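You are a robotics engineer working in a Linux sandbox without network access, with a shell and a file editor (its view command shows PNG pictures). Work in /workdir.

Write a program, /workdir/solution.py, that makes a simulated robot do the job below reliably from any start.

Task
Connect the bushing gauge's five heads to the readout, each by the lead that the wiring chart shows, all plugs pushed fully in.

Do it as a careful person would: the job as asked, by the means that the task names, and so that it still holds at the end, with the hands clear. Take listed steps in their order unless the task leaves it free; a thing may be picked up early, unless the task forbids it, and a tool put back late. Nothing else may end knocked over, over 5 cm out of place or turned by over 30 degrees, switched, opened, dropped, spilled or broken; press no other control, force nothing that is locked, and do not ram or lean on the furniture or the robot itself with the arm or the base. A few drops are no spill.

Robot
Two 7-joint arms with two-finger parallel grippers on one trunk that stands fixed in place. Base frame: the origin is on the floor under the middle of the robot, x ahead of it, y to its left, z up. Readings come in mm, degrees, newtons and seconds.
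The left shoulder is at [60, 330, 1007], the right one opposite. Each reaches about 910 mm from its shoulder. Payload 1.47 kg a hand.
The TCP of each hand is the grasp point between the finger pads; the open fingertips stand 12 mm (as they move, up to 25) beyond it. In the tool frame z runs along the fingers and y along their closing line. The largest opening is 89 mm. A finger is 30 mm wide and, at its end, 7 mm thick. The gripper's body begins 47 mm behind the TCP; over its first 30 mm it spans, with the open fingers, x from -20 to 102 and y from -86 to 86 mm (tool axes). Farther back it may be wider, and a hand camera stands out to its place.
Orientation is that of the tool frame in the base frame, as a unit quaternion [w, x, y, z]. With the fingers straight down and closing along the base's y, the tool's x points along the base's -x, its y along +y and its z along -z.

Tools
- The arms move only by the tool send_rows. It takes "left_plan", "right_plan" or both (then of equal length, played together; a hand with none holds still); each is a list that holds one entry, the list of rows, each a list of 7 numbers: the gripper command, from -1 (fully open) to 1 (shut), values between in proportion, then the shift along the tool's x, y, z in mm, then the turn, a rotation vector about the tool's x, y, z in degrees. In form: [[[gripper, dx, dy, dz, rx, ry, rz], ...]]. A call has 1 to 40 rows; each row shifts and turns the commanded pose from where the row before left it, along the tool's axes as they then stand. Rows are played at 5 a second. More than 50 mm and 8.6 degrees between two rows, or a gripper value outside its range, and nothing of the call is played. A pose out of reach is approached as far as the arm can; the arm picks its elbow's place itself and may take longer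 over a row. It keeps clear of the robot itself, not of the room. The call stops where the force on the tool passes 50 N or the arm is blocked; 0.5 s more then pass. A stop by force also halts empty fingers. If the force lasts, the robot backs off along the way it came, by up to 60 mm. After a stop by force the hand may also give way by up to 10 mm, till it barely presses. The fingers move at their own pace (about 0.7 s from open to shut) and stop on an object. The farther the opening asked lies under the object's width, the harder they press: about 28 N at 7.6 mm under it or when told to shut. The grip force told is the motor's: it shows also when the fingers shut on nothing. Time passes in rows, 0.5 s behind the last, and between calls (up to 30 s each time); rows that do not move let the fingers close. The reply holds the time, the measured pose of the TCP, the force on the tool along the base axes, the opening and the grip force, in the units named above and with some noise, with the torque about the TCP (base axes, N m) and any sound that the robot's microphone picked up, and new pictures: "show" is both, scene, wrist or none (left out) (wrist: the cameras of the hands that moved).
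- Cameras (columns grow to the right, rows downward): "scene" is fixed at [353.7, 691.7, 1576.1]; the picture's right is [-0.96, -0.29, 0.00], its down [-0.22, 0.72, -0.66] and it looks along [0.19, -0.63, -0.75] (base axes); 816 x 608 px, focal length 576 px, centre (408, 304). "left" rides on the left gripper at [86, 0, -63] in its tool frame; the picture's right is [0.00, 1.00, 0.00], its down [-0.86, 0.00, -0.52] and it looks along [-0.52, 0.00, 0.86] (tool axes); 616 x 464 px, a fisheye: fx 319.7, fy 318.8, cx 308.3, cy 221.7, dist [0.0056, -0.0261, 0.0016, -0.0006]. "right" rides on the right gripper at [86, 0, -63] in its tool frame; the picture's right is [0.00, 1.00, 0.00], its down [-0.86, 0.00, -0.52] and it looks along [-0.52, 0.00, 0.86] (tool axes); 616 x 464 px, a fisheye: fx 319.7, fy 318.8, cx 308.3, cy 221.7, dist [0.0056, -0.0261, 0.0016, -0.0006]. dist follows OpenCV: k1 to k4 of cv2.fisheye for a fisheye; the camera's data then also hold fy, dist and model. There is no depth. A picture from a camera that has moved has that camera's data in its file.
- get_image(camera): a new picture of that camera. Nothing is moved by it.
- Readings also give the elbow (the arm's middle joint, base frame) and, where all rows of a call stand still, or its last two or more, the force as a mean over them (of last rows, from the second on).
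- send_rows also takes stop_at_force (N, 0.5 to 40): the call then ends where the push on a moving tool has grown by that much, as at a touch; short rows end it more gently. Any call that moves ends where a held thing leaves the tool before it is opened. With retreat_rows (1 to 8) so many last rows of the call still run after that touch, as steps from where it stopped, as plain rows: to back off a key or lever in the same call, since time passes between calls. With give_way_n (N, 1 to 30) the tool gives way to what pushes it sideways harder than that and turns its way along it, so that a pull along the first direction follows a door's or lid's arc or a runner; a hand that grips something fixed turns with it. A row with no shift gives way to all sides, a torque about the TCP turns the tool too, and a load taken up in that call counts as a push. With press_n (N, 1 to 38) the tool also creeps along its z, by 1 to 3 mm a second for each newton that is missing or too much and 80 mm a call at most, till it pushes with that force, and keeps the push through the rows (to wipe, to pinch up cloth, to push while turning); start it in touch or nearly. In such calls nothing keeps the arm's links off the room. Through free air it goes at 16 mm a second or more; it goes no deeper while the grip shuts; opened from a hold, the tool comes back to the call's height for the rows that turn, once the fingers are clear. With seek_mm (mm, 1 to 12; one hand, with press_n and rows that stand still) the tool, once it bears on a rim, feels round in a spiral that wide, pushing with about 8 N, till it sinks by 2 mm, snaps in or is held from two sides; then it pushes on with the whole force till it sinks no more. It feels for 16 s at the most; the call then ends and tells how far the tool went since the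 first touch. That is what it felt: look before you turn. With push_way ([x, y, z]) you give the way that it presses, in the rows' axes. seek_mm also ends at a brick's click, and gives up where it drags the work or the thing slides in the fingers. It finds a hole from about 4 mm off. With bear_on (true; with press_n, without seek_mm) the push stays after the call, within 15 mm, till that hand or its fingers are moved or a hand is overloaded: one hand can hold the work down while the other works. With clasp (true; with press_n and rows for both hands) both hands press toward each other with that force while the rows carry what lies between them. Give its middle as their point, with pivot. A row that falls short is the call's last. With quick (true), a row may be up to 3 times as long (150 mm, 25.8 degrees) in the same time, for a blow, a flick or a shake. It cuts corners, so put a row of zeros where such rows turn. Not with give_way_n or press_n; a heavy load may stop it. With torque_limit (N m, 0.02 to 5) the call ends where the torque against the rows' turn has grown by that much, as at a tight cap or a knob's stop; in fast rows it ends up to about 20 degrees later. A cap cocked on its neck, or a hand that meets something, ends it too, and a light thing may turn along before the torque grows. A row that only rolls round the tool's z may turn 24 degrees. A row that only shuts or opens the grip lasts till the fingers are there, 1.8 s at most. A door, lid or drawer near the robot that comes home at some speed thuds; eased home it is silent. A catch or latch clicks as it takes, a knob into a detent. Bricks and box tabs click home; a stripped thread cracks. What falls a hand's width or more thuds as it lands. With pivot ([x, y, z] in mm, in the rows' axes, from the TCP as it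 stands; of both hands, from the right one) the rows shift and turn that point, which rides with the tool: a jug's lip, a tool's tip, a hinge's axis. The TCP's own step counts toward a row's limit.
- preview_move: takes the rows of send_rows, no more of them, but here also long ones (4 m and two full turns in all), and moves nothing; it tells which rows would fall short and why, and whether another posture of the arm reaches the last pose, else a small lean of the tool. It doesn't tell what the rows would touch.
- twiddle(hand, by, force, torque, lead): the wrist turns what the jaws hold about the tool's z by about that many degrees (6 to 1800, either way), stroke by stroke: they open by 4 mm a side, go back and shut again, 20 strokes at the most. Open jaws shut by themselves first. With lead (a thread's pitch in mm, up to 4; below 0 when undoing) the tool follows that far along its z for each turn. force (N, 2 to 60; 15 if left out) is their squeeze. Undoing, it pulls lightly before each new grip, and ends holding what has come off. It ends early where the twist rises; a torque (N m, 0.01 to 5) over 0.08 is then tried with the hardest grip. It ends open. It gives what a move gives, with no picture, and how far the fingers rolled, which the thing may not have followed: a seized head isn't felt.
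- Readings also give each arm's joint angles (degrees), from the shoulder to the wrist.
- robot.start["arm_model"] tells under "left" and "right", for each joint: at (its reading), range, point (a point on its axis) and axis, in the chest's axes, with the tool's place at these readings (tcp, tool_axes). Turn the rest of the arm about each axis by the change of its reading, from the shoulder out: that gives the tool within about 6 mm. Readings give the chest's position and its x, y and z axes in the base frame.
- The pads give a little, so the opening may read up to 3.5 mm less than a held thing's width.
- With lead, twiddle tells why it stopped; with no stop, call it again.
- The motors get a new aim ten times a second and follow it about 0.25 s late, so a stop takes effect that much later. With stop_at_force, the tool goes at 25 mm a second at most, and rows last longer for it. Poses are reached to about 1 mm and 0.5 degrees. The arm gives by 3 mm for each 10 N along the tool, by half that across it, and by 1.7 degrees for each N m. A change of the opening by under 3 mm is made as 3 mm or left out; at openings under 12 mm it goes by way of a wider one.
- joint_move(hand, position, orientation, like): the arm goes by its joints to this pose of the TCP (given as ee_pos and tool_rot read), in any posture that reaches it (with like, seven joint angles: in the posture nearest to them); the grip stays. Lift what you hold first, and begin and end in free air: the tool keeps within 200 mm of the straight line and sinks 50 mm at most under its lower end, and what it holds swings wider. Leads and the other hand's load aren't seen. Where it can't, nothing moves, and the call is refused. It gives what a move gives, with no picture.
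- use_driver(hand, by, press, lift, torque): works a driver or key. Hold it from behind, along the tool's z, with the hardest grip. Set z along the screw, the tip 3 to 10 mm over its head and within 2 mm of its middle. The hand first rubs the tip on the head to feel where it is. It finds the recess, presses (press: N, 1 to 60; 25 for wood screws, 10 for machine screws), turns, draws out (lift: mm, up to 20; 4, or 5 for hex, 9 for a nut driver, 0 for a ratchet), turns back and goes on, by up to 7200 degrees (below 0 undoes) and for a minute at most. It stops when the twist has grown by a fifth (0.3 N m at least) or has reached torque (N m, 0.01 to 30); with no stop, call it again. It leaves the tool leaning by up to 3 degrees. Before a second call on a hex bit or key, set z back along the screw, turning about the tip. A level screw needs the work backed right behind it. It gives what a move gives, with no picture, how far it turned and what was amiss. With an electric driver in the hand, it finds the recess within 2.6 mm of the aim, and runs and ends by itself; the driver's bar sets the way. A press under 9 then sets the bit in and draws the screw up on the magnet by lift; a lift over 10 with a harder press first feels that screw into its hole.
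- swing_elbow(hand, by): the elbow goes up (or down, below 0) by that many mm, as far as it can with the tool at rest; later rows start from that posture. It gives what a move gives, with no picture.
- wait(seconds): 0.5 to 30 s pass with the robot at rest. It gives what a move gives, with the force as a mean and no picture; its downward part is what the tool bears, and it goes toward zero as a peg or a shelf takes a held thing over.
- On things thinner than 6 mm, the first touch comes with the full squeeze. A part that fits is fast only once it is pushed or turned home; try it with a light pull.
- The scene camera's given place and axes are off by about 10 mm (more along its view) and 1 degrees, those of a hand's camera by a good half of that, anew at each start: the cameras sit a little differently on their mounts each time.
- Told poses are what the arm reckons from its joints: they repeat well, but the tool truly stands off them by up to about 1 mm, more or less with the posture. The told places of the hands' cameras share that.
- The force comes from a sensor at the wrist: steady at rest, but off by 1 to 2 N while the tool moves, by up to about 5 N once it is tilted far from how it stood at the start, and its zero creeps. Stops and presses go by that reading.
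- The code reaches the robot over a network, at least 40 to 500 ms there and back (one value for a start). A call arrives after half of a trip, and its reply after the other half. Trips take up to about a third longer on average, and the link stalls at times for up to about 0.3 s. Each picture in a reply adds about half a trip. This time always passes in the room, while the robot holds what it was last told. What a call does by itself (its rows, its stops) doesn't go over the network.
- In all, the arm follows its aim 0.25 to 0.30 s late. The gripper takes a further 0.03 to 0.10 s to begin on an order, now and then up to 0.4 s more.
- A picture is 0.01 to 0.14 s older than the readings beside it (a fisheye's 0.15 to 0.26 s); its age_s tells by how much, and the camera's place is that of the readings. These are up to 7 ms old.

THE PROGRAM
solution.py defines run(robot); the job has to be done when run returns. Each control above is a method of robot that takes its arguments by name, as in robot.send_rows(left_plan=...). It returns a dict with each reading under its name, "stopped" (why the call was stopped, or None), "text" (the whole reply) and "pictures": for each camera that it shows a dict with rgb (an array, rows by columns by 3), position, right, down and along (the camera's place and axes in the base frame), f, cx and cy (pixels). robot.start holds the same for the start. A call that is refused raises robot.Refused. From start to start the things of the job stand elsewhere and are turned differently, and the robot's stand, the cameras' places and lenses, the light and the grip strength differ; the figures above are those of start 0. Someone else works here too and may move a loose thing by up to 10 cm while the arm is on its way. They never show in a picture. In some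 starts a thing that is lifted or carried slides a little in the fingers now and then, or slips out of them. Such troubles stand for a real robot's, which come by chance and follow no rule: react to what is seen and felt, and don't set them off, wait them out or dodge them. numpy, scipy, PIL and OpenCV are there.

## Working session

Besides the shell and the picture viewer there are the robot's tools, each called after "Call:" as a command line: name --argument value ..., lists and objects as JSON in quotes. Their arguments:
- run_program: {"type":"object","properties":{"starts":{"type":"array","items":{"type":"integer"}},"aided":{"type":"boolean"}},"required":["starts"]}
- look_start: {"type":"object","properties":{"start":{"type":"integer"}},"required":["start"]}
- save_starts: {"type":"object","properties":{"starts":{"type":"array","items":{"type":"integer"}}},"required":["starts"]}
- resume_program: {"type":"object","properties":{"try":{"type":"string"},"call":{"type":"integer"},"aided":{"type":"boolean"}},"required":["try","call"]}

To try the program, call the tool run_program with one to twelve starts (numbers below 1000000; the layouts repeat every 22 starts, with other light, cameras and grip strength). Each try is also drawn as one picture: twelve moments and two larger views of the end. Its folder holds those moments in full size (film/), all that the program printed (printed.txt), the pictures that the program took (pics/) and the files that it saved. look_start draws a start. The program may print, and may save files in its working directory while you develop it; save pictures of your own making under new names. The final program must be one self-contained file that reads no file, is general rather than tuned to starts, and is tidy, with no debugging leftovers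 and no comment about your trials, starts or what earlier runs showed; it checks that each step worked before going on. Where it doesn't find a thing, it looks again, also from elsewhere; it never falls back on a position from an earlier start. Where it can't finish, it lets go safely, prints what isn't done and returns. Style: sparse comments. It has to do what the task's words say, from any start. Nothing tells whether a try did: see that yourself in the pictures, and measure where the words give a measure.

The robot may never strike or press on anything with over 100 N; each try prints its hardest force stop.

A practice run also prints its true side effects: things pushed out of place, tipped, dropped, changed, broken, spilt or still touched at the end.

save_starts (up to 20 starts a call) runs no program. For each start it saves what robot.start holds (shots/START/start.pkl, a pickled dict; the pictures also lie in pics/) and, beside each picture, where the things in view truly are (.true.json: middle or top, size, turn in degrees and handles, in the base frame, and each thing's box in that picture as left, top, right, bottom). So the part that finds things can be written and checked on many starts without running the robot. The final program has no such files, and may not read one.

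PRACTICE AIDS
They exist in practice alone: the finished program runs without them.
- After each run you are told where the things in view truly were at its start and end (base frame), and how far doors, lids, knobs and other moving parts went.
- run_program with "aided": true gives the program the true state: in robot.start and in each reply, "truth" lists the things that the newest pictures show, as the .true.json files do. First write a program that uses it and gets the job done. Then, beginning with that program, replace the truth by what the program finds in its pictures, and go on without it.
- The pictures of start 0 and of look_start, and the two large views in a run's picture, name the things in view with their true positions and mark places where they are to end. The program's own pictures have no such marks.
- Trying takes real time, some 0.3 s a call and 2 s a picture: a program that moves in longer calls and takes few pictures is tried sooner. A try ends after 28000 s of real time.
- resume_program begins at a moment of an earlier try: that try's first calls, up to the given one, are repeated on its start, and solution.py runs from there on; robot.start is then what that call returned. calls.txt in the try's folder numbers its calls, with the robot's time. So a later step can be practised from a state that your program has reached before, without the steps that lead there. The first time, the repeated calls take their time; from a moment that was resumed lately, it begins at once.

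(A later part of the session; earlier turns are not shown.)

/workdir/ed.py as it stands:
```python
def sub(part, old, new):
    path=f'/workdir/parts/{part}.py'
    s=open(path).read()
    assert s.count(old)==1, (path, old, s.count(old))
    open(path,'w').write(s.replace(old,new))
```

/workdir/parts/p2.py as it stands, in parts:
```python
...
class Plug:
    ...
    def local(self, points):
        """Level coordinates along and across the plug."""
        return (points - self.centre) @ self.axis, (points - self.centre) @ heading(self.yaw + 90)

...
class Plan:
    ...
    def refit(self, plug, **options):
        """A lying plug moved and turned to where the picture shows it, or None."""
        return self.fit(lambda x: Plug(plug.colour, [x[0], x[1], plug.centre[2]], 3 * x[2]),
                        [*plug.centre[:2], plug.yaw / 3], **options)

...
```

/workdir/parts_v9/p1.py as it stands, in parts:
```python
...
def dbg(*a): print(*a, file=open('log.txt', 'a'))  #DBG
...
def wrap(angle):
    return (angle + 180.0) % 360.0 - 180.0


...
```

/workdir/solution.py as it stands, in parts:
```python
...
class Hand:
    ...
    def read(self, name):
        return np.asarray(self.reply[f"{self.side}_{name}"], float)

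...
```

```bash
cd /workdir && sed -n 920,1360p solution.py
```

```text
        """Find this side's loose plugs, from further places if some are not seen at once."""
        self.loose = {}
        for place in self.OVERVIEWS:
            missing = [colour for colour in self.to_do() if colour not in self.loose]
            if not missing:
                break
            with contextlib.suppress(Failure):
                plan = self.overview(place)
                plugs = (self.own_plug(plan, colour) for colour in missing)
                self.loose.update({plug.colour: plug for plug in plugs if plug})
        self.stand_by()

    def study(self, plug):
        """Look down on a plug; returns it as it lies now, and the plan of its surroundings."""
        hand, bench = self.hand, self.bench
        for _ in range(3):
            ahead = bench.ahead_of_boxes(plug.centre)
            yaw = hand.outward * np.clip(hand.outward * hand.reachable_yaw(plug.yaw), 70, 130)
            eye = plug.centre - self.panel.inward * (np.clip(ahead, 45, 190) - ahead) - 35 * heading(yaw) + 205 * UP
            plan = Plan(hand.look(hand.camera_at(eye, yaw)), bench, plug.centre, 0, 300, 300, 0.8)
            found = min(plan.plugs(plug.colour), key=lambda p: np.linalg.norm(p.centre - plug.centre), default=None)
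            if found is None:
                break
            if np.linalg.norm(found.centre - plug.centre) < 30:
                return found, plan
            plug = found
        for place in self.OVERVIEWS:  # glare may hide it from straight above
            plan = self.overview(place)
            found = self.own_plug(plan, plug.colour)
            if found:
                return found, plan
        raise Failure(f"the {plug.colour} plug is not where it was seen")

    def close_up(self, view, plug):
        """The plug as a picture from close by shows it: unchanged if it is hidden, None if it is gone."""
        plan = Plan(view, self.bench, plug.centre, plug.yaw, 120, 140, 0.5)
        barrel = plug.outline(view.position, plan.rays, BARREL_RADIUS, -BARREL_HALF, BARREL_HALF) > 0
        if (plan.seen & (plan.others(plug.colour) < 0.5))[barrel].mean() < 0.6:
            return plug
        found = plan.refit(plug, blurs=(4.0, 2.0, 0.8))
        return found

    def vanishing_point(self, colour):
        """Where the cord of a lead whose plug is not seen passes out of sight."""
        plan = self.overview(self.OVERVIEWS[0], level=CORD_THICKNESS / 2)
        cord = ndimage.binary_opening(plan.shares[colour] > 0.5, disc(1)) & self.own_side(plan)
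        if not cord.any():
            raise Failure(f"the {colour} lead is not in sight")
        points = plan.points[cord]
        hidden = plan.room(~plan.seen)[cord] < 6
        return points[np.argmax(self.outwardness(points) + 250 * hidden)]

    # ------------------------------------------------------------ picking up

    def lower(self, grasp, beyond=0.0):
        """Lower the fingers till they touch something. Returns how far short of the grasp they are."""
        self.hand.move(grasp.pose(-beyond), step=0.8, stop_at_force=3)
        short = float((grasp.position - self.hand.position) @ grasp.axes[:, 2])
        return short

    def part_cords(self, grasp):
        """Come down shut on the barrel and open from there, so that no cord gets between the fingers."""
        hand = self.hand
        hand.open_to(0)
        hand.move(grasp.pose(grasp.depth + BARREL_RADIUS), step=1.5, stop_at_force=2)
        for opening in PARTING:
            hand.open_to(opening)
            short = self.lower(grasp)
            if short < 1.5 or grasp.clearance(self.bench) < 8:
                break
        return short

    def grip(self, grasp):
        """Lower the fingers and shut them. Returns how far short of the grasp they stopped."""
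        hand = self.hand
        if grasp.raised:
            short = self.part_cords(grasp)
        elif hand.move(grasp.pose(6), step=5, stop_at_force=5):
            raise Failure("the fingers met something on their way down")
        else:
            short = self.lower(grasp, beyond=4)
            # the lower of two leaning fingers lifts as they shut, so the hand follows it down
            hand.shift((1.5 if abs(grasp.lean) > 12 else -0.5) * grasp.axes[:, 2], settle=0)
        if short > 6:
            raise Failure("the fingers landed on something")
        hand.open_to(0)
        self.held = hand.axes.T @ (grasp.plug.centre + min(short, 0) * UP - hand.position) * [1, 0, 1]
        return short

    def holds_barrel(self):
        return 11.5 < self.hand.read("opening") < 14.5

    def carried_to(self, centre, axes):
        """The pose that brings the middle of the held plug to centre."""
        return centre - axes @ self.held, axes

    def held_at(self, height=None):
        centre = self.hand.position + self.hand.axes @ self.held
        return centre if height is None else np.array([*centre[:2], self.bench.height + height])

    def aim(self, grasp, *way):
        """Look from just above a grasp and line up with the plug. Returns the new grasp and how far off the old was."""
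        hand, plug = self.hand, grasp.plug
        hand.grip = hand.command_for(grasp.opening)
        seen = self.close_up(hand.look(*way, grasp.pose(40)), plug)
        mismatch = plug.mismatch(seen) if seen else np.inf  # grows if the plug is propped up on a cord
        if mismatch > 12:
            raise Failure(f"the {plug.colour} plug has moved")
        along, _ = plug.local(seen.centre)
        grasp = grasp.on(Plug(plug.colour, seen.centre - 0.5 * along * plug.axis, seen.yaw))
        if grasp.clearance(self.bench) < -2:
            raise Failure(f"there is no room for the hand at the {plug.colour} plug")
        hand.go(grasp.pose(22))
        return grasp, mismatch

    def pick_up(self, grasp, clutter):
        """Take a lying plug in a firm, level grip."""
        hand = self.hand
        grasp, mismatch = self.aim(grasp, grasp.pose(100))
        short = self.grip(grasp)
        if not 4 < hand.read("opening") < 22:
            raise Failure(f"the fingers missed the {grasp.plug.colour} plug")
        self.taken = grasp
        firm = grasp.firm and short < 2 and mismatch < 3.5
        if abs(grasp.lean) > 17:
            hand.shift(-16 * unit(grasp.axes[:, 2] * [1, 1, 0]) + 2.5 * UP, step=4)
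        entangled = clutter.entangles(colour for colour in self.sockets if colour not in self.pending())
        if entangled:
            self.shed_cords(grasp.plug.yaw)
        if not (firm and self.holds_barrel()):
            spot = clear_spot(clutter, grasp.plug, self.bench, 90 * hand.outward)
            self.regrip(spot, self.CARRY_HEIGHT if entangled else 26)

    def shed_cords(self, yaw):
        """Lift the held plug and tip it both ways, so that cords which lie across it slide off."""
        way = [(45, self.hand.axes), (90, attitude(yaw, -25)), (125, attitude(yaw, 35)), (110, attitude(yaw))]
        if self.hand.move(*(self.carried_to(self.held_at(height), axes) for height, axes in way),
                          step=12, stop_at_force=self.SNAG):
            raise Failure("a cord is caught on the hand")

    def lay_down(self, grasp, height, **options):
        """Carry the held plug at that height to the place of a grasp, set it down and open the fingers."""
        hand, spot = self.hand, grasp.plug.centre
        over = np.array([*spot[:2], self.bench.height + height])
        hand.go(self.carried_to(self.held_at(height), hand.axes), self.carried_to(over, hand.axes),
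                self.carried_to(over, grasp.axes), self.carried_to(spot + 8 * UP, grasp.axes), step=12, **options)
        hand.touch(-14 * UP, force=2.5)
        hand.shift(0.6 * UP, settle=0)
        hand.open_to(grasp.opening)
        self.taken = None

    def regrip(self, spot, height):
        """Carry the held plug at that height to a clear spot and take it again there, deep between upright fingers."""
        self.lay_down(Grasp(spot), height, stop_at_force=self.SNAG)
        seen = self.close_up(self.hand.look(), spot)
        if seen:
            grasp = Grasp(Plug(spot.colour, spot.centre + spot.local(seen.centre)[0] * spot.axis, spot.yaw))
        else:  # the fingers hide it or shade it
            grasp, _ = self.aim(Grasp(spot))
        if self.grip(grasp) > 2 or not self.holds_barrel():
            raise Failure(f"the grip on the {spot.colour} plug is not firm")
        self.taken = grasp

    def roll(self, position, axes, stroke):
        """Roll a plug under the shut fingertips."""
        hand = self.hand
        hand.grip = hand.command_for(0)
        hand.go((position + 100 * UP, hand.axes), (position + 100 * UP, axes), (position + 72 * UP, axes))
        if not hand.move((position + 6 * UP, axes), step=5, stop_at_force=5) and hand.touch(-11 * UP):
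            hand.shift(-0.7 * UP)
            hand.shift(stroke, step=2.5, stop_at_force=8)
        hand.shift(100 * UP, step=15)

    def tug(self, colour, end):
        """Draw a lead's loose end into the open by its cord."""
        hand, bench = self.hand, self.bench
        ahead = bench.ahead_of_boxes(end)
        eye = end - self.panel.inward * (np.clip(ahead + 60, 140, 230) - ahead) + 220 * UP
        hand.rise(bench.height + 150)
        view = hand.look(hand.camera_at(eye, self.panel.yaw))
        plan = Plan(view, bench, end, self.panel.yaw, 600, 400, 0.8, level=CORD_THICKNESS / 2)
        grasp, way = choose_pinch(plan, self.own_side(plan), colour, end, bench, self.pinched)
        along = -(max(40, 0.3 * np.linalg.norm(grasp.plug.centre - end)) + 5 * self.tries[colour]) * way
        out = -self.panel.inward * np.clip(130 - bench.ahead_of_boxes(grasp.plug.centre + along), -90, 90)
        hand.grip = hand.command_for(grasp.opening)
        hand.go(grasp.pose(110), grasp.pose(22))
        self.pinched.append(grasp.plug.centre)
        self.grip(grasp)
        if not 0.8 < hand.read("opening") < 11:
            raise Failure(f"the fingers missed the {colour} cord")
        for leg in (14 * UP, out, along, -8 * UP):
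            hand.shift(leg, step=3, stop_at_force=5)
        self.let_go()

    def let_go(self):
        """Set down whatever the hand holds, and back away."""
        hand, taken, self.taken = self.hand, self.taken, None
        if taken and hand.read("opening") > 4 and self.held_at()[2] > self.bench.height + 14:
            height = self.held_at()[2] - self.bench.height
            with contextlib.suppress(Failure):
                near = np.linalg.norm(self.held_at(BARREL_RADIUS) - taken.plug.centre) < 20
                self.lay_down(taken, height if near or height < 30 else self.CARRY_HEIGHT)
        if hand.read("opening") < NARROW - 2:
            hand.open_to(NARROW)
        hand.shift(-50 * hand.axes[:, 2], step=15)

    # ------------------------------------------------------------ plugging in

    def before(self, home, short, up=0.0):
        """The pose that holds the plug that far short of home."""
        return self.carried_to(home.centre - short * home.axis + up * UP, attitude(home.yaw))

    def short_of(self, home):
        return float((home.centre - self.held_at()) @ home.axis)

    def plug_in(self, home):
        hand, pin = self.hand, PIN_END - BARREL_HALF
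        hand.go(self.carried_to(self.held_at(self.CARRY_HEIGHT), hand.axes),
                self.before(home, pin + 27, self.CARRY_HEIGHT - SOCKET_HEIGHT),
                self.before(home, pin + 18, 12), self.before(home, pin + 12),
                step=20, settle=2, stop_at_force=self.SNAG)
        if not self.holds_barrel():
            raise Failure(f"the {home.colour} plug has slid in the fingers")
        hand.move(self.before(home, -4), step=0.8, stop_at_force=4)
        if not self.push_home(home):
            hand.shift(-22 * home.axis, step=3)
            raise Failure(f"the {home.colour} plug did not snap in")
        self.taken = None
        self.fumbles[home.colour] = 0
        self.bench.seated[self.name, home.colour] = home
        hand.open_to(WIDE)
        hand.shift(60 * UP, step=15)

    def push_home(self, home):
        """Push the held plug, whose pin is at the socket, ever harder. Returns whether it snapped in."""
        hand, first, snapped = self.hand, self.short_of(home), False
        for force in (12, 22, 30):
            borne = np.clip(-hand.read("force") @ home.axis - 3, 0, force - 3)
            hand.touch((10 + force / 2.6) * home.axis, force=float(force - borne), step=1.0)
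            snapped = snapped or hand.heard_snap()
            if snapped and force > 12:
                break
            if not snapped and force == 12 and first > 5 and first - self.short_of(home) < 1.5:
                hand.send(hand.still(3), press_n=12, seek_mm=5, push_way=[-1, 0, 0])
                snapped = hand.heard_snap()
                if not snapped and first - self.short_of(home) < 2.5:
                    break
        return snapped

    def connect(self, colour):
        """Plug in this side's end of a lead, or else make it easier to get at."""
        self.tries[colour] += 1
        if colour not in self.loose:
            return self.tug(colour, self.vanishing_point(colour))
        plug = self.loose[colour]
        self.fumbles[colour] += 1
        for _ in range(4 if self.fumbles[colour] <= 2 else 0):
            plug, plan = self.study(plug)
            clutter = Clutter(plan, plug)
            grasp, roll = choose_grasp(clutter, plug, self.bench), choose_roll(plug, self.bench)
            if grasp:
                self.pick_up(grasp, clutter)
                return self.plug_in(self.home(colour))
            wedged = self.bench.box_distance(plug.centre) < 14  # so short a roll is apt to spring back
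            if not roll or wedged and self.tries[colour] % 2:
                break
            self.roll(*roll)
        self.fumbles[colour] = 0
        return self.tug(colour, plug.centre)

    # ------------------------------------------------------------ checking

    def gaps(self):
        """How far each plug that is seen at its socket stands out of it."""
        gaps = {}
        for outward in (0, 50, -50):
            missing = [colour for colour in self.sockets if self.tries[colour] and colour not in gaps]
            if not missing or outward and set(missing) <= set(self.pending()):
                break
            self.stand_at((70, outward, 225))
            plan = Plan(self.hand.look(), self.bench, self.point(55, 0, 0), self.panel.yaw, 260, 110, 0.6,
                        level=SOCKET_HEIGHT)
            for colour in missing:
                home = self.home(colour)
                plug = plan.fit(lambda x: Plug(colour, home.centre - x[0] * home.axis + x[1] * self.panel.right,
                                               home.yaw), [1, 0], blurs=(4.0, 2.0, 0.8), surplus=0.4)
                if plug and abs(home.local(plug.centre)[1]) < 4 and -12 < home.local(plug.centre)[0] < 4:
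                    gap = -home.local(plug.centre)[0]
                    gaps[colour] = gap - self.flush.setdefault(colour, min(gap, 1.0))
        return gaps

    def rework(self, colour, gap, draw_out=False):
        """Take hold of a plug at its socket; push it in, or draw it out onto the bench. Returns whether it is there."""
        hand, home, there = self.hand, self.home(colour), False
        grasp = Grasp(Plug(colour, home.centre - gap * home.axis, home.yaw))
        hand.grip = hand.command_for(WIDE)
        if not (hand.move(grasp.pose(80), grasp.pose(22)) or hand.move(grasp.pose(0), step=3, stop_at_force=4)):
            hand.open_to(0)
            there = self.holds_barrel()
            if there and draw_out:
                hand.shift(-75 * home.axis, step=3)
                hand.touch(-SOCKET_HEIGHT * UP, step=2)
            elif there:
                there = hand.touch(22 * home.axis, force=25, step=1.0)
                self.flush.pop(colour, None)
            hand.open_to(WIDE)
        hand.shift(60 * UP, step=15)
        return there

    def verify(self):
        """Look at the sockets and push again what is in doubt. What is still not fully in counts as loose."""
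        gaps, pending = self.gaps(), self.pending()
        doubtful = [colour for colour in self.sockets
                    if (colour in gaps if colour in pending else gaps.get(colour, np.inf) > 0.8)]
        if doubtful:
            felt = {colour: 0.0 for colour in doubtful if self.rework(colour, gaps.get(colour, 0.0))}
            gaps = {**felt, **self.gaps()}
            for colour in doubtful:
                if gaps.get(colour, np.inf) <= 2.5 and (colour in felt or colour not in pending):
                    self.bench.seated[self.name, colour] = self.home(colour)
                    continue
                self.bench.seated.pop((self.name, colour), None)
                if colour in gaps:
                    self.rework(colour, gaps[colour], draw_out=True)
        self.stand_by()


# ---------------------------------------------------------------- the job

# camera places: out from the readout, to the right, up; then pitch
CHART_VIEWS = ((50, -120, 250, 45), (70, -160, 260, 45), (50, -70, 250, 45), (110, -140, 290, 43), (90, -200, 260, 45),
               (90, -20, 270, 45))
LEAD_SPAN = 550.0  # how far a loose end can lie from the bend in front of the seated end


def harm(first, later):
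    """How much plugging in one end, (station, colour), would hinder the later pick-up of another."""
    station, home = first[0], first[0].home(first[1])
    start, centre = (end[0].loose[end[1]].centre for end in (first, later))
    ahead = station.bench.ahead_of_boxes(centre)
    near_box, near_edge = ahead < 60, ahead > Bench.FRONT - 60
    cramped = station.bench.box_distance(centre) < 40
    if first[1] == later[1]:
        drag = np.linalg.norm(home.centre - 75 * home.axis - centre) - LEAD_SPAN
        return (0.015 + 0.03 * near_box) * max(drag, 0) + near_edge * (0.5 + 0.005 * max(-drag, 0))
    place, socket = station.outwardness(centre), station.outwardness(home.centre)
    exposed = ramp(later[0].outwardness(centre), 170, 70)
    if later[0] is not station:
        return 0.1 * exposed
    blocked = (ahead < 90 and abs(place - socket) < 50) * (8.0 if near_box else 1.0)
    crosses = socket > station.outwardness(station.home(later[1]).centre)
    # on its way to the socket a cord sweeps over what lies inward of it and nearer to the box
    swept = ramp(place - max(station.outwardness(start), socket + 25), 40, 0)
    nearer = ramp(ahead - station.bench.ahead_of_boxes(start), 50, 10)
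    covered = swept * (0.15 + nearer * (0.35 + exposed)) + 0.5 * (place < socket + 45)
    return blocked + covered + 0.1 * crosses + 0.15 * (near_box or near_edge) + 2.0 * cramped


def next_end(stations):
    """The (station, colour) that begins the order of work with the least harm."""
    ends = [(station, colour) for station in stations for colour in station.to_do()]
    rounds = [station.tries[colour] // 3 for station, colour in ends]
    ends = [end for end, turn in zip(ends, rounds) if turn == min(rounds)]
    unseen = [(station, colour) for station, colour in ends if colour not in station.loose]
    if unseen:
        return unseen[0]
    harms = np.array([[harm(first, later) for later in ends] for first in ends])
    best = {(): (0.0, None)}
    for count in range(1, len(ends) + 1):
        for group in itertools.combinations(range(len(ends)), count):
            rests = ((k, [other for other in group if other != k]) for k in group)
            best[group] = min((harms[k, rest].sum() + best[tuple(rest)][0], k) for k, rest in rests)
    return ends[best[tuple(range(len(ends)))][1]]


def read_wiring(gauge, readout):
    """Read the chart from several places, until two readings agree."""
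    hand, readings = readout.hand, []
    hand.rise(BENCH_HEIGHT + 260)
    for *place, pitch in CHART_VIEWS:
        view = hand.look(hand.camera_at(readout.panel.point(*place), readout.panel.yaw, pitch))
        with contextlib.suppress(Failure):
            readings.append(read_chart(view, gauge.words, readout.words))
            if readings.count(readings[-1]) == 2:
                return readings[-1]
    raise Failure("the wiring chart could not be read")


def prepare(gauge, readout):
    """Measure both boxes and the bench, and read which socket each lead belongs in."""
    readout.hand.park()
    first_success(lambda eye: gauge.locate(eye, lambda panel: panel.centre[1] > 50),
                  [(370, 200, 930), (400, 280, 920), (400, 120, 920)])
    gauge.hand.park()
    eyes = [gauge.panel.point(*place) for place in ((260, 310, 140), (210, 360, 130), (220, 270, 120))]
    first_success(lambda eye: readout.locate(eye, lambda panel: gauge.outwardness(panel.centre) < -240), eyes)
    wiring, seated = read_wiring(gauge, readout), {}
    for side, station in ((1, readout), (0, gauge)):
        station.bench = Bench([gauge.panel, readout.panel], station.panel.centre[2] - SOCKET_HEIGHT, seated)
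        station.sockets = {colour: sockets[side] for colour, sockets in wiring.items()}
        first_success(station.feel_bench, station.OVERVIEWS)
        station.stand_by()


def connect_all(stations):
    while any(station.to_do() for station in stations):
        for station in stations:
            station.survey()
        station, colour = next_end(stations)
        try:
            station.connect(colour)
        except Failure as failure:
            print(f"Trying again: {failure}.")
            station.let_go()
        station.verify()


def run(robot):
    stations = [Station(Hand(robot, "left"), "gauge"), Station(Hand(robot, "right"), "readout")]
    try:
        prepare(*stations)
        for _ in range(3):
            connect_all(stations)
            for station in stations:
                station.verify()
            if not any(station.to_do() for station in stations):
                break
    except Failure as failure:
        print(f"Stopped: {failure}.")
    for station in stations:
        with contextlib.suppress(Failure):
            station.let_go()
            station.hand.park()
    undone = [f"the {colour} lead at the {station.name}" for station in stations
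              for colour in (station.pending() if station.sockets else COLOURS)]
    print(f"Not plugged in: {', '.join(undone)}." if undone else "All five leads are connected.")
```

```bash
cd /workdir && cat mk && python -m pyflakes solution.py 2>&1 | head; grep -n "linear_sum_assignment" parts/*; grep -n -B3 -A3 "return found$\|return short$" parts/p5* | head -60; python - <<'E'
import ast,re
src=open('solution.py').read()
t=ast.parse(src)
names=set()
for n in ast.walk(t):
    if isinstance(n,(ast.FunctionDef,ast.ClassDef)): names.add(n.name)
    if isinstance(n,ast.Assign):
        for tg in n.targets:
            for m in ast.walk(tg):
                if isinstance(m,ast.Name): names.add(m.id)
                if isinstance(m,ast.Attribute): names.add(m.attr)
    if isinstance(n,(ast.Import,ast.ImportFrom)):
        for a in n.names: names.add((a.asname or a.name).split('.')[0])
for n in sorted(names):
    if len(re.findall(r'\b'+n+r'\b',src))<2: print('once:',n)
E
```

```text
#!/bin/bash
cd /workdir; python build.py -l p1 p2 p2b p3 p4 p5 p6; python build.py "$@" p1 p2 p2b p3 p4 p5 p6; python -m pyflakes solution.py 2>/dev/null; python -c "import solution"
python3.13: No module named pyflakes
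parts/p1.py:11:from scipy.optimize import least_squares, linear_sum_assignment
159-            return plug
160-        found = plan.refit(plug, blurs=(4.0, 2.0, 0.8))
161-        dbg('    close', found and (np.round(plug.local(found.centre), 1), round(wrap(found.yaw - plug.yaw), 1), round(found.misfit, 2)))  #DBG
162:        return found
163-
164-    def vanishing_point(self, colour):
165-        """Where the cord of a lead whose plug is not seen passes out of sight."""
--
178-        self.hand.move(grasp.pose(-beyond), step=0.8, stop_at_force=3)
179-        short = float((grasp.position - self.hand.position) @ grasp.axes[:, 2])
180-        dbg('      lowered', round(short, 1), self.hand.read('opening'))  #DBG
181:        return short
182-
183-    def part_cords(self, grasp):
184-        """Come down shut on the barrel and open from there, so that no cord gets between the fingers."""
--
190-            short = self.lower(grasp)
191-            if short < 1.5 or grasp.clearance(self.bench) < 8:
192-                break
193:        return short
194-
195-    def grip(self, grasp):
196-        """Lower the fingers and shut them. Returns how far short of the grasp they stopped."""
--
209-        if grasp.raised: hand.look()  #DBG
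210-        dbg('    grip short', round(short, 1), hand.read('opening'), hand.read('force'))  #DBG
211-        self.held = hand.axes.T @ (grasp.plug.centre + min(short, 0) * UP - hand.position) * [1, 0, 1]
212:        return short
213-
214-    def holds_barrel(self):
215-        return 11.5 < self.hand.read("opening") < 14.5
once: linear_sum_assignment
once: run
```

```bash
cd /workdir && cp -r parts parts_v10 && python - <<'E'
from ed import sub
sub('p1','from scipy.optimize import least_squares, linear_sum_assignment','from scipy.optimize import least_squares')
sub('p5','''        found = plan.refit(plug, blurs=(4.0, 2.0, 0.8))
        dbg('    close', found and (np.round(plug.local(found.centre), 1), round(wrap(found.yaw - plug.yaw), 1), round(found.misfit, 2)))  #DBG
        return found
''','''        return plan.refit(plug, blurs=(4.0, 2.0, 0.8))
''')
sub('p5','''        short = float((grasp.position - self.hand.position) @ grasp.axes[:, 2])
        dbg('      lowered', round(short, 1), self.hand.read('opening'))  #DBG
        return short
''','''        return float((grasp.position - self.hand.position) @ grasp.axes[:, 2])
''')
E
cat build.py; tail -c 200 parts/p1.py | cat -A | tail -5; head -3 parts/p2.py | cat -A
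```

```text
import sys
names=[a for a in sys.argv[1:] if not a.startswith('-')]
s=''.join(open(f'parts/{n}.py').read() for n in names)
if '-c' in sys.argv: s=''.join(l for l in s.splitlines(True) if '#DBG' not in l)
open('lib.py' if '-l' in sys.argv else 'solution.py','w').write(s)
(holes) >= 3 for _, holes in seen) < len(pictures) - 2 or np.median(np.abs(residuals(x))) > 1:$
        raise Failure("the pictures of the sockets do not agree")$
    return Panel(x[6:9], x[9]), x[:6]$
$
$
$
# ---------------------------------------------------------------- leads$
```

```bash
cd /workdir && python - <<'E'
s=open('parts/p1.py').read()
open('parts/p1.py','w').write(s.rstrip('\n')+'\n\n')
E
./mk -c && python - <<'E'
import re
s=open('/workdir/solution.py').read()
print([s[:m.start()].count('\n') for m in re.finditer(r'\n\n\n\n',s)], max(map(len,s.splitlines())), len(s.splitlines()))
E
grep -n "dbg\|DBG\|open(" solution.py; md5sum solution.py; rm -rf parts_v10; cp -r parts parts_v10; cp solution.py parts_v10/solution_clean.py
```

```text
[196] 120 1353
1a02ebca841f300f460d148aaeba2e29  solution.py
```

Call:
run_program --starts '[154,155,156,157,158,159,160,161,162,163,164]'

```text
start 154: the program ran to its end; ended at 938 s after 350 calls; force stops 0; side effects: none; picture: runs/050_start154/film.png
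truly, at the start (base frame, mm): yellow lead middle [668.0, -58.0, 743.0]; yellow plug middle [667.0, 236.0, 746.0], turned 178.0 degrees; yellow plug middle [670.0, -353.0, 746.0], turned 5.0 degrees; red lead middle [537.0, 167.0, 743.0]; red plug middle [586.0, 458.0, 746.0], turned 139.0 degrees; red plug middle [488.0, -123.0, 746.0], turned -8.0 degrees; blue lead middle [609.0, -26.0, 743.0]; blue plug middle [625.0, 268.0, 746.0], turned -3.0 degrees; blue plug middle [590.0, -320.0, 746.0], turned 176.0 degrees; white lead middle [651.0, 91.0, 743.0]; white plug middle [647.0, 386.0, 746.0], turned -179.0 degrees; white plug middle [658.0, -204.0, 746.0], turned 2.0 degrees; green lead middle [565.0, 42.0, 743.0]; green plug middle [576.0, 336.0, 746.0], turned 177.0 degrees; green plug middle [554.0, -253.0, 746.0], turned -2.0 degrees; master bushing middle [778.0, 210.0, 831.0], turned -90.0 degrees
truly, at the end (base frame, mm): yellow lead middle [566.0, 89.0, 759.0]; yellow plug middle [675.0, 300.0, 780.0], turned -90.0 degrees; yellow plug middle [675.0, -65.0, 780.0], turned -162.0 degrees; red lead middle [562.0, 57.0, 758.0]; red plug middle [675.0, 255.0, 780.0], turned -90.0 degrees; red plug middle [675.0, -155.0, 780.0], turned 93.0 degrees; blue lead middle [564.0, 55.0, 759.0]; blue plug middle [675.0, 210.0, 780.0], turned -91.0 degrees; blue plug middle [675.0, -20.0, 780.0], turned -89.0 degrees; white lead middle [558.0, 7.0, 760.0]; white plug middle [675.0, 165.0, 780.0], turned -90.0 degrees; white plug middle [675.0, -200.0, 780.0], turned -89.0 degrees; green lead middle [547.0, 40.0, 756.0]; green plug middle [675.0, 120.0, 780.0], turned 90.0 degrees; green plug middle [675.0, -110.0, 780.0], turned -89.0 degrees; master bushing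 middle [778.0, 210.0, 831.0], turned -90.0 degrees
Trying again: the left hand was stopped on its way.
Trying again: the blue plug did not snap in.
All five leads are connected.

start 155: the program ran to its end; ended at 826 s after 286 calls; force stops 0; side effects: none; picture: runs/050_start155/film.png
truly, at the start (base frame, mm): yellow lead middle [564.0, 23.0, 743.0]; yellow plug middle [606.0, 314.0, 746.0], turned 169.0 degrees; yellow plug middle [521.0, -268.0, 746.0], turned 7.0 degrees; red lead middle [450.0, 158.0, 743.0]; red plug middle [468.0, 452.0, 746.0], turned -7.0 degrees; red plug middle [434.0, -136.0, 746.0], turned 177.0 degrees; blue lead middle [568.0, 144.0, 743.0]; blue plug middle [559.0, 438.0, 746.0], turned 0.0 degrees; blue plug middle [566.0, -149.0, 746.0], turned 177.0 degrees; white lead middle [488.0, 23.0, 743.0]; white plug middle [523.0, 309.0, 746.0], turned -171.0 degrees; white plug middle [435.0, -262.0, 746.0], turned -9.0 degrees; green lead middle [477.0, 62.0, 743.0]; green plug middle [472.0, 354.0, 746.0], turned 176.0 degrees; green plug middle [482.0, -231.0, 746.0], turned -4.0 degrees; master bushing middle [728.0, 260.0, 831.0], turned -90.0 degrees
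truly, at the end (base frame, mm): yellow lead middle [507.0, 158.0, 756.0]; yellow plug middle [625.0, 350.0, 780.0], turned -90.0 degrees; yellow plug middle [625.0, -15.0, 780.0], turned -170.0 degrees; red lead middle [512.0, 100.0, 760.0]; red plug middle [625.0, 305.0, 780.0], turned -89.0 degrees; red plug middle [625.0, -105.0, 780.0], turned -92.0 degrees; blue lead middle [493.0, 187.0, 757.0]; blue plug middle [625.0, 260.0, 780.0], turned -89.0 degrees; blue plug middle [625.0, 30.0, 780.0], turned -93.0 degrees; white lead middle [500.0, 34.0, 757.0]; white plug middle [624.0, 215.0, 781.0], turned 140.0 degrees; white plug middle [625.0, -150.0, 780.0], turned 91.0 degrees; green lead middle [488.0, 80.0, 756.0]; green plug middle [625.0, 170.0, 780.0], turned -93.0 degrees; green plug middle [625.0, -60.0, 780.0], turned -130.0 degrees; master bushing middle [728.0, 260.0, 831.0], turned -90.0 degrees
All five leads are connected.

start 156: the program ran to its end; ended at 682 s after 275 calls; force stops 0; side effects: none; picture: runs/050_start156/film.png
truly, at the start (base frame, mm): yellow lead middle [616.0, -65.0, 743.0]; yellow plug middle [615.0, 230.0, 746.0], turned 178.0 degrees; yellow plug middle [618.0, -360.0, 746.0], turned 6.0 degrees; red lead middle [482.0, -114.0, 743.0]; red plug middle [432.0, 175.0, 746.0], turned 10.0 degrees; red plug middle [531.0, -404.0, 746.0], turned 110.0 degrees; blue lead middle [569.0, -70.0, 743.0]; blue plug middle [588.0, 223.0, 746.0], turned -11.0 degrees; blue plug middle [568.0, -365.0, 746.0], turned 180.0 degrees; white lead middle [545.0, 23.0, 743.0]; white plug middle [573.0, 316.0, 746.0], turned 172.0 degrees; white plug middle [543.0, -269.0, 746.0], turned 8.0 degrees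; green lead middle [452.0, -65.0, 743.0]; green plug middle [492.0, 227.0, 746.0], turned 174.0 degrees; green plug middle [426.0, -358.0, 746.0], turned -5.0 degrees; master bushing middle [728.0, 110.0, 831.0], turned -90.0 degrees
truly, at the end (base frame, mm): yellow lead middle [509.0, -1.0, 754.0]; yellow plug middle [625.0, 200.0, 780.0], turned -89.0 degrees; yellow plug middle [625.0, -165.0, 780.0], turned 98.0 degrees; red lead middle [510.0, -57.0, 758.0]; red plug middle [625.0, 155.0, 780.0], turned -82.0 degrees; red plug middle [625.0, -255.0, 780.0], turned -94.0 degrees; blue lead middle [522.0, -50.0, 758.0]; blue plug middle [625.0, 110.0, 780.0], turned -70.0 degrees; blue plug middle [625.0, -120.0, 780.0], turned -91.0 degrees; white lead middle [523.0, -87.0, 756.0]; white plug middle [625.0, 65.0, 781.0], turned 106.0 degrees; white plug middle [625.0, -300.0, 780.0], turned -90.0 degrees; green lead middle [499.0, -76.0, 758.0]; green plug middle [625.0, 20.0, 781.0], turned -107.0 degrees; green plug middle [625.0, -210.0, 780.0], turned 93.0 degrees; master bushing middle [728.0, 110.0, 831.0], turned -90.0 degrees
All five leads are connected.

start 157: the program ran to its end; ended at 790 s after 274 calls; force stops 0; side effects: none; picture: runs/050_start157/film.png
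truly, at the start (base frame, mm): yellow lead middle [634.0, -148.0, 743.0]; yellow plug middle [583.0, 142.0, 746.0], turned -179.0 degrees; yellow plug middle [685.0, -438.0, 746.0], turned 81.0 degrees; red lead middle [471.0, -29.0, 743.0]; red plug middle [466.0, 266.0, 746.0], turned 25.0 degrees; red plug middle [475.0, -324.0, 746.0], turned 3.0 degrees; blue lead middle [629.0, -42.0, 744.0]; blue plug middle [640.0, 252.0, 746.0], turned -2.0 degrees; blue plug middle [615.0, -335.0, 746.0], turned 178.0 degrees; white lead middle [515.0, -132.0, 743.0]; white plug middle [542.0, 162.0, 747.0], turned 177.0 degrees; white plug middle [490.0, -425.0, 746.0], turned -5.0 degrees; green lead middle [536.0, 4.0, 743.0]; green plug middle [545.0, 299.0, 746.0], turned 178.0 degrees; green plug middle [530.0, -290.0, 746.0], turned -1.0 degrees
truly, at the end (base frame, mm): yellow lead middle [627.0, -30.0, 755.0]; yellow plug middle [675.0, 200.0, 780.0], turned 91.0 degrees; yellow plug middle [675.0, -165.0, 780.0], turned 54.0 degrees; red lead middle [562.0, -49.0, 760.0]; red plug middle [675.0, 155.0, 780.0], turned -77.0 degrees; red plug middle [675.0, -255.0, 780.0], turned 103.0 degrees; blue lead middle [603.0, -20.0, 755.0]; blue plug middle [675.0, 110.0, 780.0], turned -90.0 degrees; blue plug middle [675.0, -120.0, 780.0], turned -90.0 degrees; white lead middle [552.0, -124.0, 756.0]; white plug middle [675.0, 65.0, 780.0], turned -88.0 degrees; white plug middle [675.0, -300.0, 780.0], turned 97.0 degrees; green lead middle [555.0, -39.0, 756.0]; green plug middle [675.0, 20.0, 780.0], turned -83.0 degrees; green plug middle [675.0, -210.0, 780.0], turned 93.0 degrees; master bushing middle [778.0, 110.0, 831.0], turned -90.0 degrees
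All five leads are connected.

start 158: the program ran to its end; ended at 751 s after 304 calls; force stops 0; side effects: none; picture: runs/050_start158/film.png
truly, at the start (base frame, mm): yellow lead middle [549.0, -2.0, 743.0]; yellow plug middle [563.0, 292.0, 746.0], turned 175.0 degrees; yellow plug middle [534.0, -297.0, 746.0], turned 1.0 degrees; red lead middle [383.0, 105.0, 743.0]; red plug middle [388.0, 400.0, 746.0], turned 66.0 degrees; red plug middle [378.0, -189.0, 746.0], turned 1.0 degrees; blue lead middle [534.0, 140.0, 743.0]; blue plug middle [544.0, 435.0, 746.0], turned -1.0 degrees; blue plug middle [524.0, -155.0, 746.0], turned 178.0 degrees; white lead middle [472.0, 129.0, 743.0]; white plug middle [477.0, 424.0, 746.0], turned 179.0 degrees; white plug middle [470.0, -166.0, 746.0], turned 0.0 degrees; green lead middle [435.0, 28.0, 743.0]; green plug middle [441.0, 323.0, 746.0], turned 178.0 degrees; green plug middle [431.0, -266.0, 746.0], turned 0.0 degrees; master bushing middle [678.0, 260.0, 831.0], turned -90.0 degrees
truly, at the end (base frame, mm): yellow lead middle [459.0, 146.0, 755.0]; yellow plug middle [575.0, 350.0, 780.0], turned -81.0 degrees; yellow plug middle [575.0, -15.0, 780.0], turned 100.0 degrees; red lead middle [461.0, 102.0, 761.0]; red plug middle [575.0, 305.0, 780.0], turned -87.0 degrees; red plug middle [575.0, -105.0, 780.0], turned -114.0 degrees; blue lead middle [480.0, 196.0, 761.0]; blue plug middle [575.0, 260.0, 780.0], turned -90.0 degrees; blue plug middle [575.0, 30.0, 780.0], turned 137.0 degrees; white lead middle [466.0, 58.0, 755.0]; white plug middle [575.0, 215.0, 780.0], turned -84.0 degrees; white plug middle [575.0, -150.0, 780.0], turned -91.0 degrees; green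 lead middle [432.0, 54.0, 756.0]; green plug middle [575.0, 170.0, 780.0], turned 11.0 degrees; green plug middle [575.0, -60.0, 780.0], turned -96.0 degrees; master bushing middle [678.0, 260.0, 831.0], turned -90.0 degrees
All five leads are connected.

start 159: the program ran to its end; ended at 778 s after 274 calls; force stops 0; side effects: none; picture: runs/050_start159/film.png
truly, at the start (base frame, mm): yellow lead middle [613.0, -88.0, 743.0]; yellow plug middle [584.0, 206.0, 746.0], turned -176.0 degrees; yellow plug middle [641.0, -381.0, 746.0], turned 10.0 degrees; red lead middle [550.0, -86.0, 743.0]; red plug middle [538.0, 209.0, 746.0], turned 148.0 degrees; red plug middle [561.0, -380.0, 746.0], turned 4.0 degrees; blue lead middle [630.0, 69.0, 743.0]; blue plug middle [608.0, 363.0, 746.0], turned 5.0 degrees; blue plug middle [651.0, -225.0, 746.0], turned -176.0 degrees; white lead middle [569.0, 26.0, 743.0]; white plug middle [562.0, 321.0, 746.0], turned -179.0 degrees; white plug middle [579.0, -268.0, 746.0], turned 2.0 degrees; green lead middle [499.0, -8.0, 743.0]; green plug middle [509.0, 286.0, 746.0], turned 178.0 degrees; green plug middle [490.0, -303.0, 746.0], turned -1.0 degrees
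truly, at the end (base frame, mm): yellow lead middle [618.0, 28.0, 753.0]; yellow plug middle [675.0, 250.0, 780.0], turned 90.0 degrees; yellow plug middle [675.0, -115.0, 780.0], turned 91.0 degrees; red lead middle [565.0, -3.0, 755.0]; red plug middle [675.0, 205.0, 780.0], turned 88.0 degrees; red plug middle [675.0, -205.0, 780.0], turned 97.0 degrees; blue lead middle [630.0, 113.0, 760.0]; blue plug middle [675.0, 160.0, 780.0], turned -88.0 degrees; blue plug middle [675.0, -70.0, 780.0], turned -92.0 degrees; white lead middle [552.0, -66.0, 755.0]; white plug middle [675.0, 115.0, 780.0], turned -80.0 degrees; white plug middle [675.0, -250.0, 780.0], turned 94.0 degrees; green lead middle [530.0, -43.0, 755.0]; green plug middle [675.0, 70.0, 779.0], turned -63.0 degrees; green plug middle [675.0, -160.0, 780.0], turned 92.0 degrees; master bushing middle [778.0, 160.0, 831.0], turned -90.0 degrees
All five leads are connected.

start 160: the program ran to its end; ended at 915 s after 349 calls; force stops 0; side effects: none; picture: runs/050_start160/film.png
truly, at the start (base frame, mm): yellow lead middle [591.0, 50.0, 743.0]; yellow plug middle [579.0, 340.0, 746.0], turned -175.0 degrees; yellow plug middle [606.0, -241.0, 746.0], turned 12.0 degrees; red lead middle [552.0, 189.0, 743.0]; red plug middle [530.0, 482.0, 746.0], turned -176.0 degrees; red plug middle [577.0, -105.0, 746.0], turned 6.0 degrees; blue lead middle [668.0, -18.0, 743.0]; blue plug middle [609.0, 265.0, 746.0], turned 28.0 degrees; blue plug middle [688.0, -312.0, 746.0], turned -177.0 degrees; white lead middle [653.0, 226.0, 743.0]; white plug middle [653.0, 521.0, 746.0], turned 180.0 degrees; white plug middle [656.0, -69.0, 746.0], turned 1.0 degrees; green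 lead middle [595.0, 44.0, 744.0]; green plug middle [476.0, 308.0, 746.0], turned -145.0 degrees; green plug middle [651.0, -242.0, 746.0], turned 10.0 degrees; master bushing middle [778.0, 260.0, 831.0], turned -90.0 degrees
truly, at the end (base frame, mm): yellow lead middle [584.0, 138.0, 754.0]; yellow plug middle [675.0, 350.0, 780.0], turned 31.0 degrees; yellow plug middle [675.0, -15.0, 780.0], turned -98.0 degrees; red lead middle [569.0, 93.0, 760.0]; red plug middle [675.0, 305.0, 780.0], turned -83.0 degrees; red plug middle [675.0, -105.0, 780.0], turned -98.0 degrees; blue lead middle [607.0, 98.0, 760.0]; blue plug middle [675.0, 260.0, 780.0], turned -90.0 degrees; blue plug middle [675.0, 30.0, 780.0], turned -81.0 degrees; white lead middle [612.0, 82.0, 759.0]; white plug middle [675.0, 215.0, 780.0], turned 92.0 degrees; white plug middle [674.0, -149.0, 780.0], turned 87.0 degrees; green lead middle [558.0, 21.0, 756.0]; green plug middle [675.0, 170.0, 780.0], turned 88.0 degrees; green plug middle [675.0, -60.0, 780.0], turned -103.0 degrees; master bushing middle [778.0, 260.0, 831.0], turned -90.0 degrees
Trying again: the blue plug did not snap in.
Trying again: the blue plug did not snap in.
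All five leads are connected.

start 161: the program ran to its end; ended at 879 s after 326 calls; force stops 0; side effects: none; picture: runs/050_start161/film.png
truly, at the start (base frame, mm): yellow lead middle [599.0, 169.0, 743.0]; yellow plug middle [659.0, 452.0, 746.0], turned 159.0 degrees; yellow plug middle [629.0, -116.0, 746.0], turned 17.0 degrees; red lead middle [462.0, 152.0, 743.0]; red plug middle [478.0, 446.0, 746.0], turned 1.0 degrees; red plug middle [446.0, -142.0, 746.0], turned 1.0 degrees; blue lead middle [599.0, 71.0, 744.0]; blue plug middle [507.0, 341.0, 747.0], turned 32.0 degrees; blue plug middle [614.0, -221.0, 746.0], turned -179.0 degrees; white lead middle [536.0, 71.0, 743.0]; white plug middle [527.0, 366.0, 746.0], turned 180.0 degrees; white plug middle [548.0, -224.0, 746.0], turned 6.0 degrees; green lead middle [473.0, 30.0, 743.0]; green plug middle [488.0, 324.0, 746.0], turned 174.0 degrees; green plug middle [469.0, -264.0, 746.0], turned 0.0 degrees
truly, at the end (base frame, mm): yellow lead middle [518.0, 180.0, 753.0]; yellow plug middle [625.0, 350.0, 780.0], turned 85.0 degrees; yellow plug middle [625.0, -15.0, 780.0], turned 93.0 degrees; red lead middle [513.0, 101.0, 759.0]; red plug middle [625.0, 305.0, 780.0], turned -86.0 degrees; red plug middle [625.0, -105.0, 780.0], turned -68.0 degrees; blue lead middle [527.0, 110.0, 756.0]; blue plug middle [625.0, 260.0, 780.0], turned -86.0 degrees; blue plug middle [625.0, 30.0, 780.0], turned -89.0 degrees; white lead middle [527.0, 58.0, 754.0]; white plug middle [625.0, 215.0, 780.0], turned 3.0 degrees; white plug middle [625.0, -150.0, 780.0], turned -90.0 degrees; green lead middle [481.0, 53.0, 756.0]; green plug middle [625.0, 170.0, 780.0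], turned 93.0 degrees; green plug middle [625.0, -60.0, 780.0], turned -83.0 degrees; master bushing middle [728.0, 260.0, 831.0], turned -90.0 degrees
All five leads are connected.

start 162: the program ran to its end; ended at 805 s after 303 calls; force stops 0; side effects: none; picture: runs/050_start162/film.png
truly, at the start (base frame, mm): yellow lead middle [598.0, 35.0, 743.0]; yellow plug middle [598.0, 330.0, 746.0], turned 178.0 degrees; yellow plug middle [598.0, -260.0, 746.0], turned 6.0 degrees; red lead middle [528.0, 131.0, 743.0]; red plug middle [558.0, 423.0, 746.0], turned -10.0 degrees; red plug middle [469.0, -154.0, 747.0], turned 160.0 degrees; blue lead middle [641.0, 39.0, 743.0]; blue plug middle [638.0, 333.0, 746.0], turned 1.0 degrees; blue plug middle [642.0, -256.0, 746.0], turned 180.0 degrees; white lead middle [565.0, 63.0, 743.0]; white plug middle [579.0, 357.0, 746.0], turned 173.0 degrees; white plug middle [567.0, -232.0, 746.0], turned 1.0 degrees; green lead middle [505.0, 67.0, 743.0]; green plug middle [508.0, 361.0, 746.0], turned 179.0 degrees; green plug middle [506.0, -228.0, 746.0], turned 1.0 degrees; master bushing middle [778.0, 210.0, 831.0], turned -90.0 degrees
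truly, at the end (base frame, mm): yellow lead middle [590.0, 79.0, 754.0]; yellow plug middle [675.0, 300.0, 780.0], turned 90.0 degrees; yellow plug middle [675.0, -65.0, 780.0], turned 99.0 degrees; red lead middle [573.0, 69.0, 754.0]; red plug middle [675.0, 255.0, 780.0], turned -89.0 degrees; red plug middle [675.0, -155.0, 780.0], turned -95.0 degrees; blue lead middle [562.0, 78.0, 754.0]; blue plug middle [675.0, 210.0, 780.0], turned 89.0 degrees; blue plug middle [675.0, -20.0, 780.0], turned -89.0 degrees; white lead middle [582.0, 34.0, 756.0]; white plug middle [675.0, 165.0, 780.0], turned -86.0 degrees; white plug middle [674.0, -199.0, 780.0], turned 98.0 degrees; green lead middle [530.0, 9.0, 756.0]; green plug middle [675.0, 120.0, 780.0], turned -87.0 degrees; green plug middle [675.0, -110.0, 780.0], turned 105.0 degrees; master bushing middle [778.0, 210.0, 831.0], turned -90.0 degrees
Trying again: the fingers landed on something.
All five leads are connected.

start 163: the program ran to its end; ended at 897 s after 301 calls; force stops 0; side effects: none; picture: runs/050_start163/film.png
truly, at the start (base frame, mm): yellow lead middle [444.0, 15.0, 743.0]; yellow plug middle [510.0, 302.0, 746.0], turned 170.0 degrees; yellow plug middle [381.0, -273.0, 746.0], turned -12.0 degrees; red lead middle [415.0, 168.0, 743.0]; red plug middle [432.0, 463.0, 746.0], turned 11.0 degrees; red plug middle [398.0, -126.0, 746.0], turned 0.0 degrees; blue lead middle [539.0, 165.0, 743.0]; blue plug middle [563.0, 459.0, 746.0], turned -4.0 degrees; blue plug middle [513.0, -129.0, 746.0], turned 175.0 degrees; white lead middle [482.0, 99.0, 743.0]; white plug middle [491.0, 393.0, 746.0], turned 177.0 degrees; white plug middle [475.0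, -195.0, 746.0], turned -1.0 degrees; green lead middle [538.0, -19.0, 743.0]; green plug middle [561.0, 275.0, 746.0], turned 175.0 degrees; green plug middle [517.0, -313.0, 746.0], turned -4.0 degrees; master bushing middle [678.0, 260.0, 831.0], turned -90.0 degrees
truly, at the end (base frame, mm): yellow lead middle [459.0, 145.0, 756.0]; yellow plug middle [575.0, 350.0, 780.0], turned -88.0 degrees; yellow plug middle [575.0, -15.0, 780.0], turned -167.0 degrees; red lead middle [462.0, 100.0, 757.0]; red plug middle [575.0, 305.0, 780.0], turned -87.0 degrees; red plug middle [575.0, -105.0, 780.0], turned -97.0 degrees; blue lead middle [512.0, 133.0, 754.0]; blue plug middle [575.0, 260.0, 780.0], turned -90.0 degrees; blue plug middle [575.0, 30.0, 780.0], turned -91.0 degrees; white lead middle [464.0, 53.0, 755.0]; white plug middle [575.0, 215.0, 780.0], turned -88.0 degrees; white plug middle [575.0, -150.0, 780.0], turned 96.0 degrees; green lead middle [465.0, 21.0, 757.0]; green plug middle [575.0, 170.0, 780.0], turned 86.0 degrees; green plug middle [575.0, -60.0, 780.0], turned 108.0 degrees; master bushing middle [678.0, 260.0, 831.0], turned -90.0 degrees
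All five leads are connected.

start 164: the program ran to its end; ended at 805 s after 275 calls; force stops 0; side effects: none; picture: runs/050_start164/film.png
truly, at the start (base frame, mm): yellow lead middle [472.0, -199.0, 743.0]; yellow plug middle [484.0, 96.0, 746.0], turned 175.0 degrees; yellow plug middle [461.0, -493.0, 746.0], turned 8.0 degrees; red lead middle [434.0, -53.0, 743.0]; red plug middle [426.0, 242.0, 746.0], turned 19.0 degrees; red plug middle [442.0, -348.0, 746.0], turned 5.0 degrees; blue lead middle [571.0, -141.0, 744.0]; blue plug middle [603.0, 152.0, 746.0], turned 175.0 degrees; blue plug middle [553.0, -435.0, 746.0], turned 3.0 degrees; white lead middle [542.0, -6.0, 743.0]; white plug middle [563.0, 286.0, 746.0], turned 175.0 degrees; white plug middle [512.0, -297.0, 746.0], turned -4.0 degrees; green lead middle [539.0, -33.0, 743.0]; green plug middle [474.0, 252.0, 746.0], turned -170.0 degrees; green plug middle [608.0, -317.0, 746.0], turned 19.0 degrees; master bushing middle [728.0, 110.0, 831.0], turned -90.0 degrees
truly, at the end (base frame, mm): yellow lead middle [508.0, -2.0, 758.0]; yellow plug middle [625.0, 200.0, 780.0], turned 91.0 degrees; yellow plug middle [625.0, -165.0, 780.0], turned 69.0 degrees; red lead middle [512.0, -47.0, 759.0]; red plug middle [625.0, 155.0, 780.0], turned -45.0 degrees; red plug middle [625.0, -255.0, 780.0], turned 93.0 degrees; blue lead middle [517.0, -64.0, 758.0]; blue plug middle [625.0, 110.0, 780.0], turned -86.0 degrees; blue plug middle [625.0, -120.0, 780.0], turned -87.0 degrees; white lead middle [513.0, -93.0, 755.0]; white plug middle [625.0, 65.0, 780.0], turned -93.0 degrees; white plug middle [625.0, -300.0, 780.0], turned 96.0 degrees; green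 lead middle [509.0, -59.0, 757.0]; green plug middle [625.0, 20.0, 780.0], turned -88.0 degrees; green plug middle [625.0, -210.0, 780.0], turned -146.0 degrees; master bushing middle [728.0, 110.0, 831.0], turned -90.0 degrees
All five leads are connected.
```

```bash
cd /workdir && ls runs/050_start160 runs/050_start160/film; ls runs/050_start160/pics | tail -12; tail -5 runs/050_start160/calls.txt; ls shots | head -3; f=$(ls shots/*/pics/*.true.json | head -1); echo $f; head -c 900 $f
```

```text
runs/050_start160:
calls.txt
film
film.png
pics
printed.txt
solution.py

runs/050_start160/film:
00_0s.png
01_41s.png
02_68s.png
03_102s.png
04_163s.png
05_209s.png
06_303s.png
07_378s.png
08_520s.png
09_732s.png
10_817s.png
11_915s.png
368_left.json
368_left.png
369_left.json
369_left.png
370_left.json
370_left.png
386_left.json
386_left.png
390_left.json
390_left.png
394_right.json
394_right.png
345 908.6 s joint_move
346 910.3 s send_rows
347 911.8 s joint_move
348 913.5 s send_rows
349 915.3 s joint_move
0
1
10
shots/0/pics/000_left.true.json
{"time_s": 0.0, "things": [{"name": "yellow lead", "centre": [668.0, -58.0, 743.0], "corners": [[670.0, -331.0, 746.0], [667.0, 213.0, 746.0], [667.0, 213.0, 746.0], [670.0, -331.0, 746.0]], "top_z": 747.0, "box": [83, 270, 325, 290]}, {"name": "yellow plug", "centre": [667.0, 236.0, 746.0], "size": [13.0, 13.0, 50.0], "yaw": 178.0, "tilt": 90, "foot_top_z": [740.0, 753.0], "box": [325, 283, 352, 290]}, {"name": "yellow plug", "centre": [670.0, -353.0, 746.0], "size": [13.0, 13.0, 50.0], "yaw": 5.0, "tilt": 90, "foot_top_z": [740.0, 753.0], "box": [68, 271, 83, 278]}, {"name": "red lead", "centre": [537.0, 167.0, 743.0], "corners": [[582.0, 435.0, 746.0], [582.0, 435.0, 746.0], [492.0, -101.0, 746.0], [492.0, -101.0, 746.0]], "top_z":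 747.0, "box": [144, 203, 450, 250]}, {"name": "red plug", "centre": [586.0, 458.0, 746.0], "size": [13.0, 13.0, 50.0], "yaw": 139.0, "tilt": 90, "foot_top_
```

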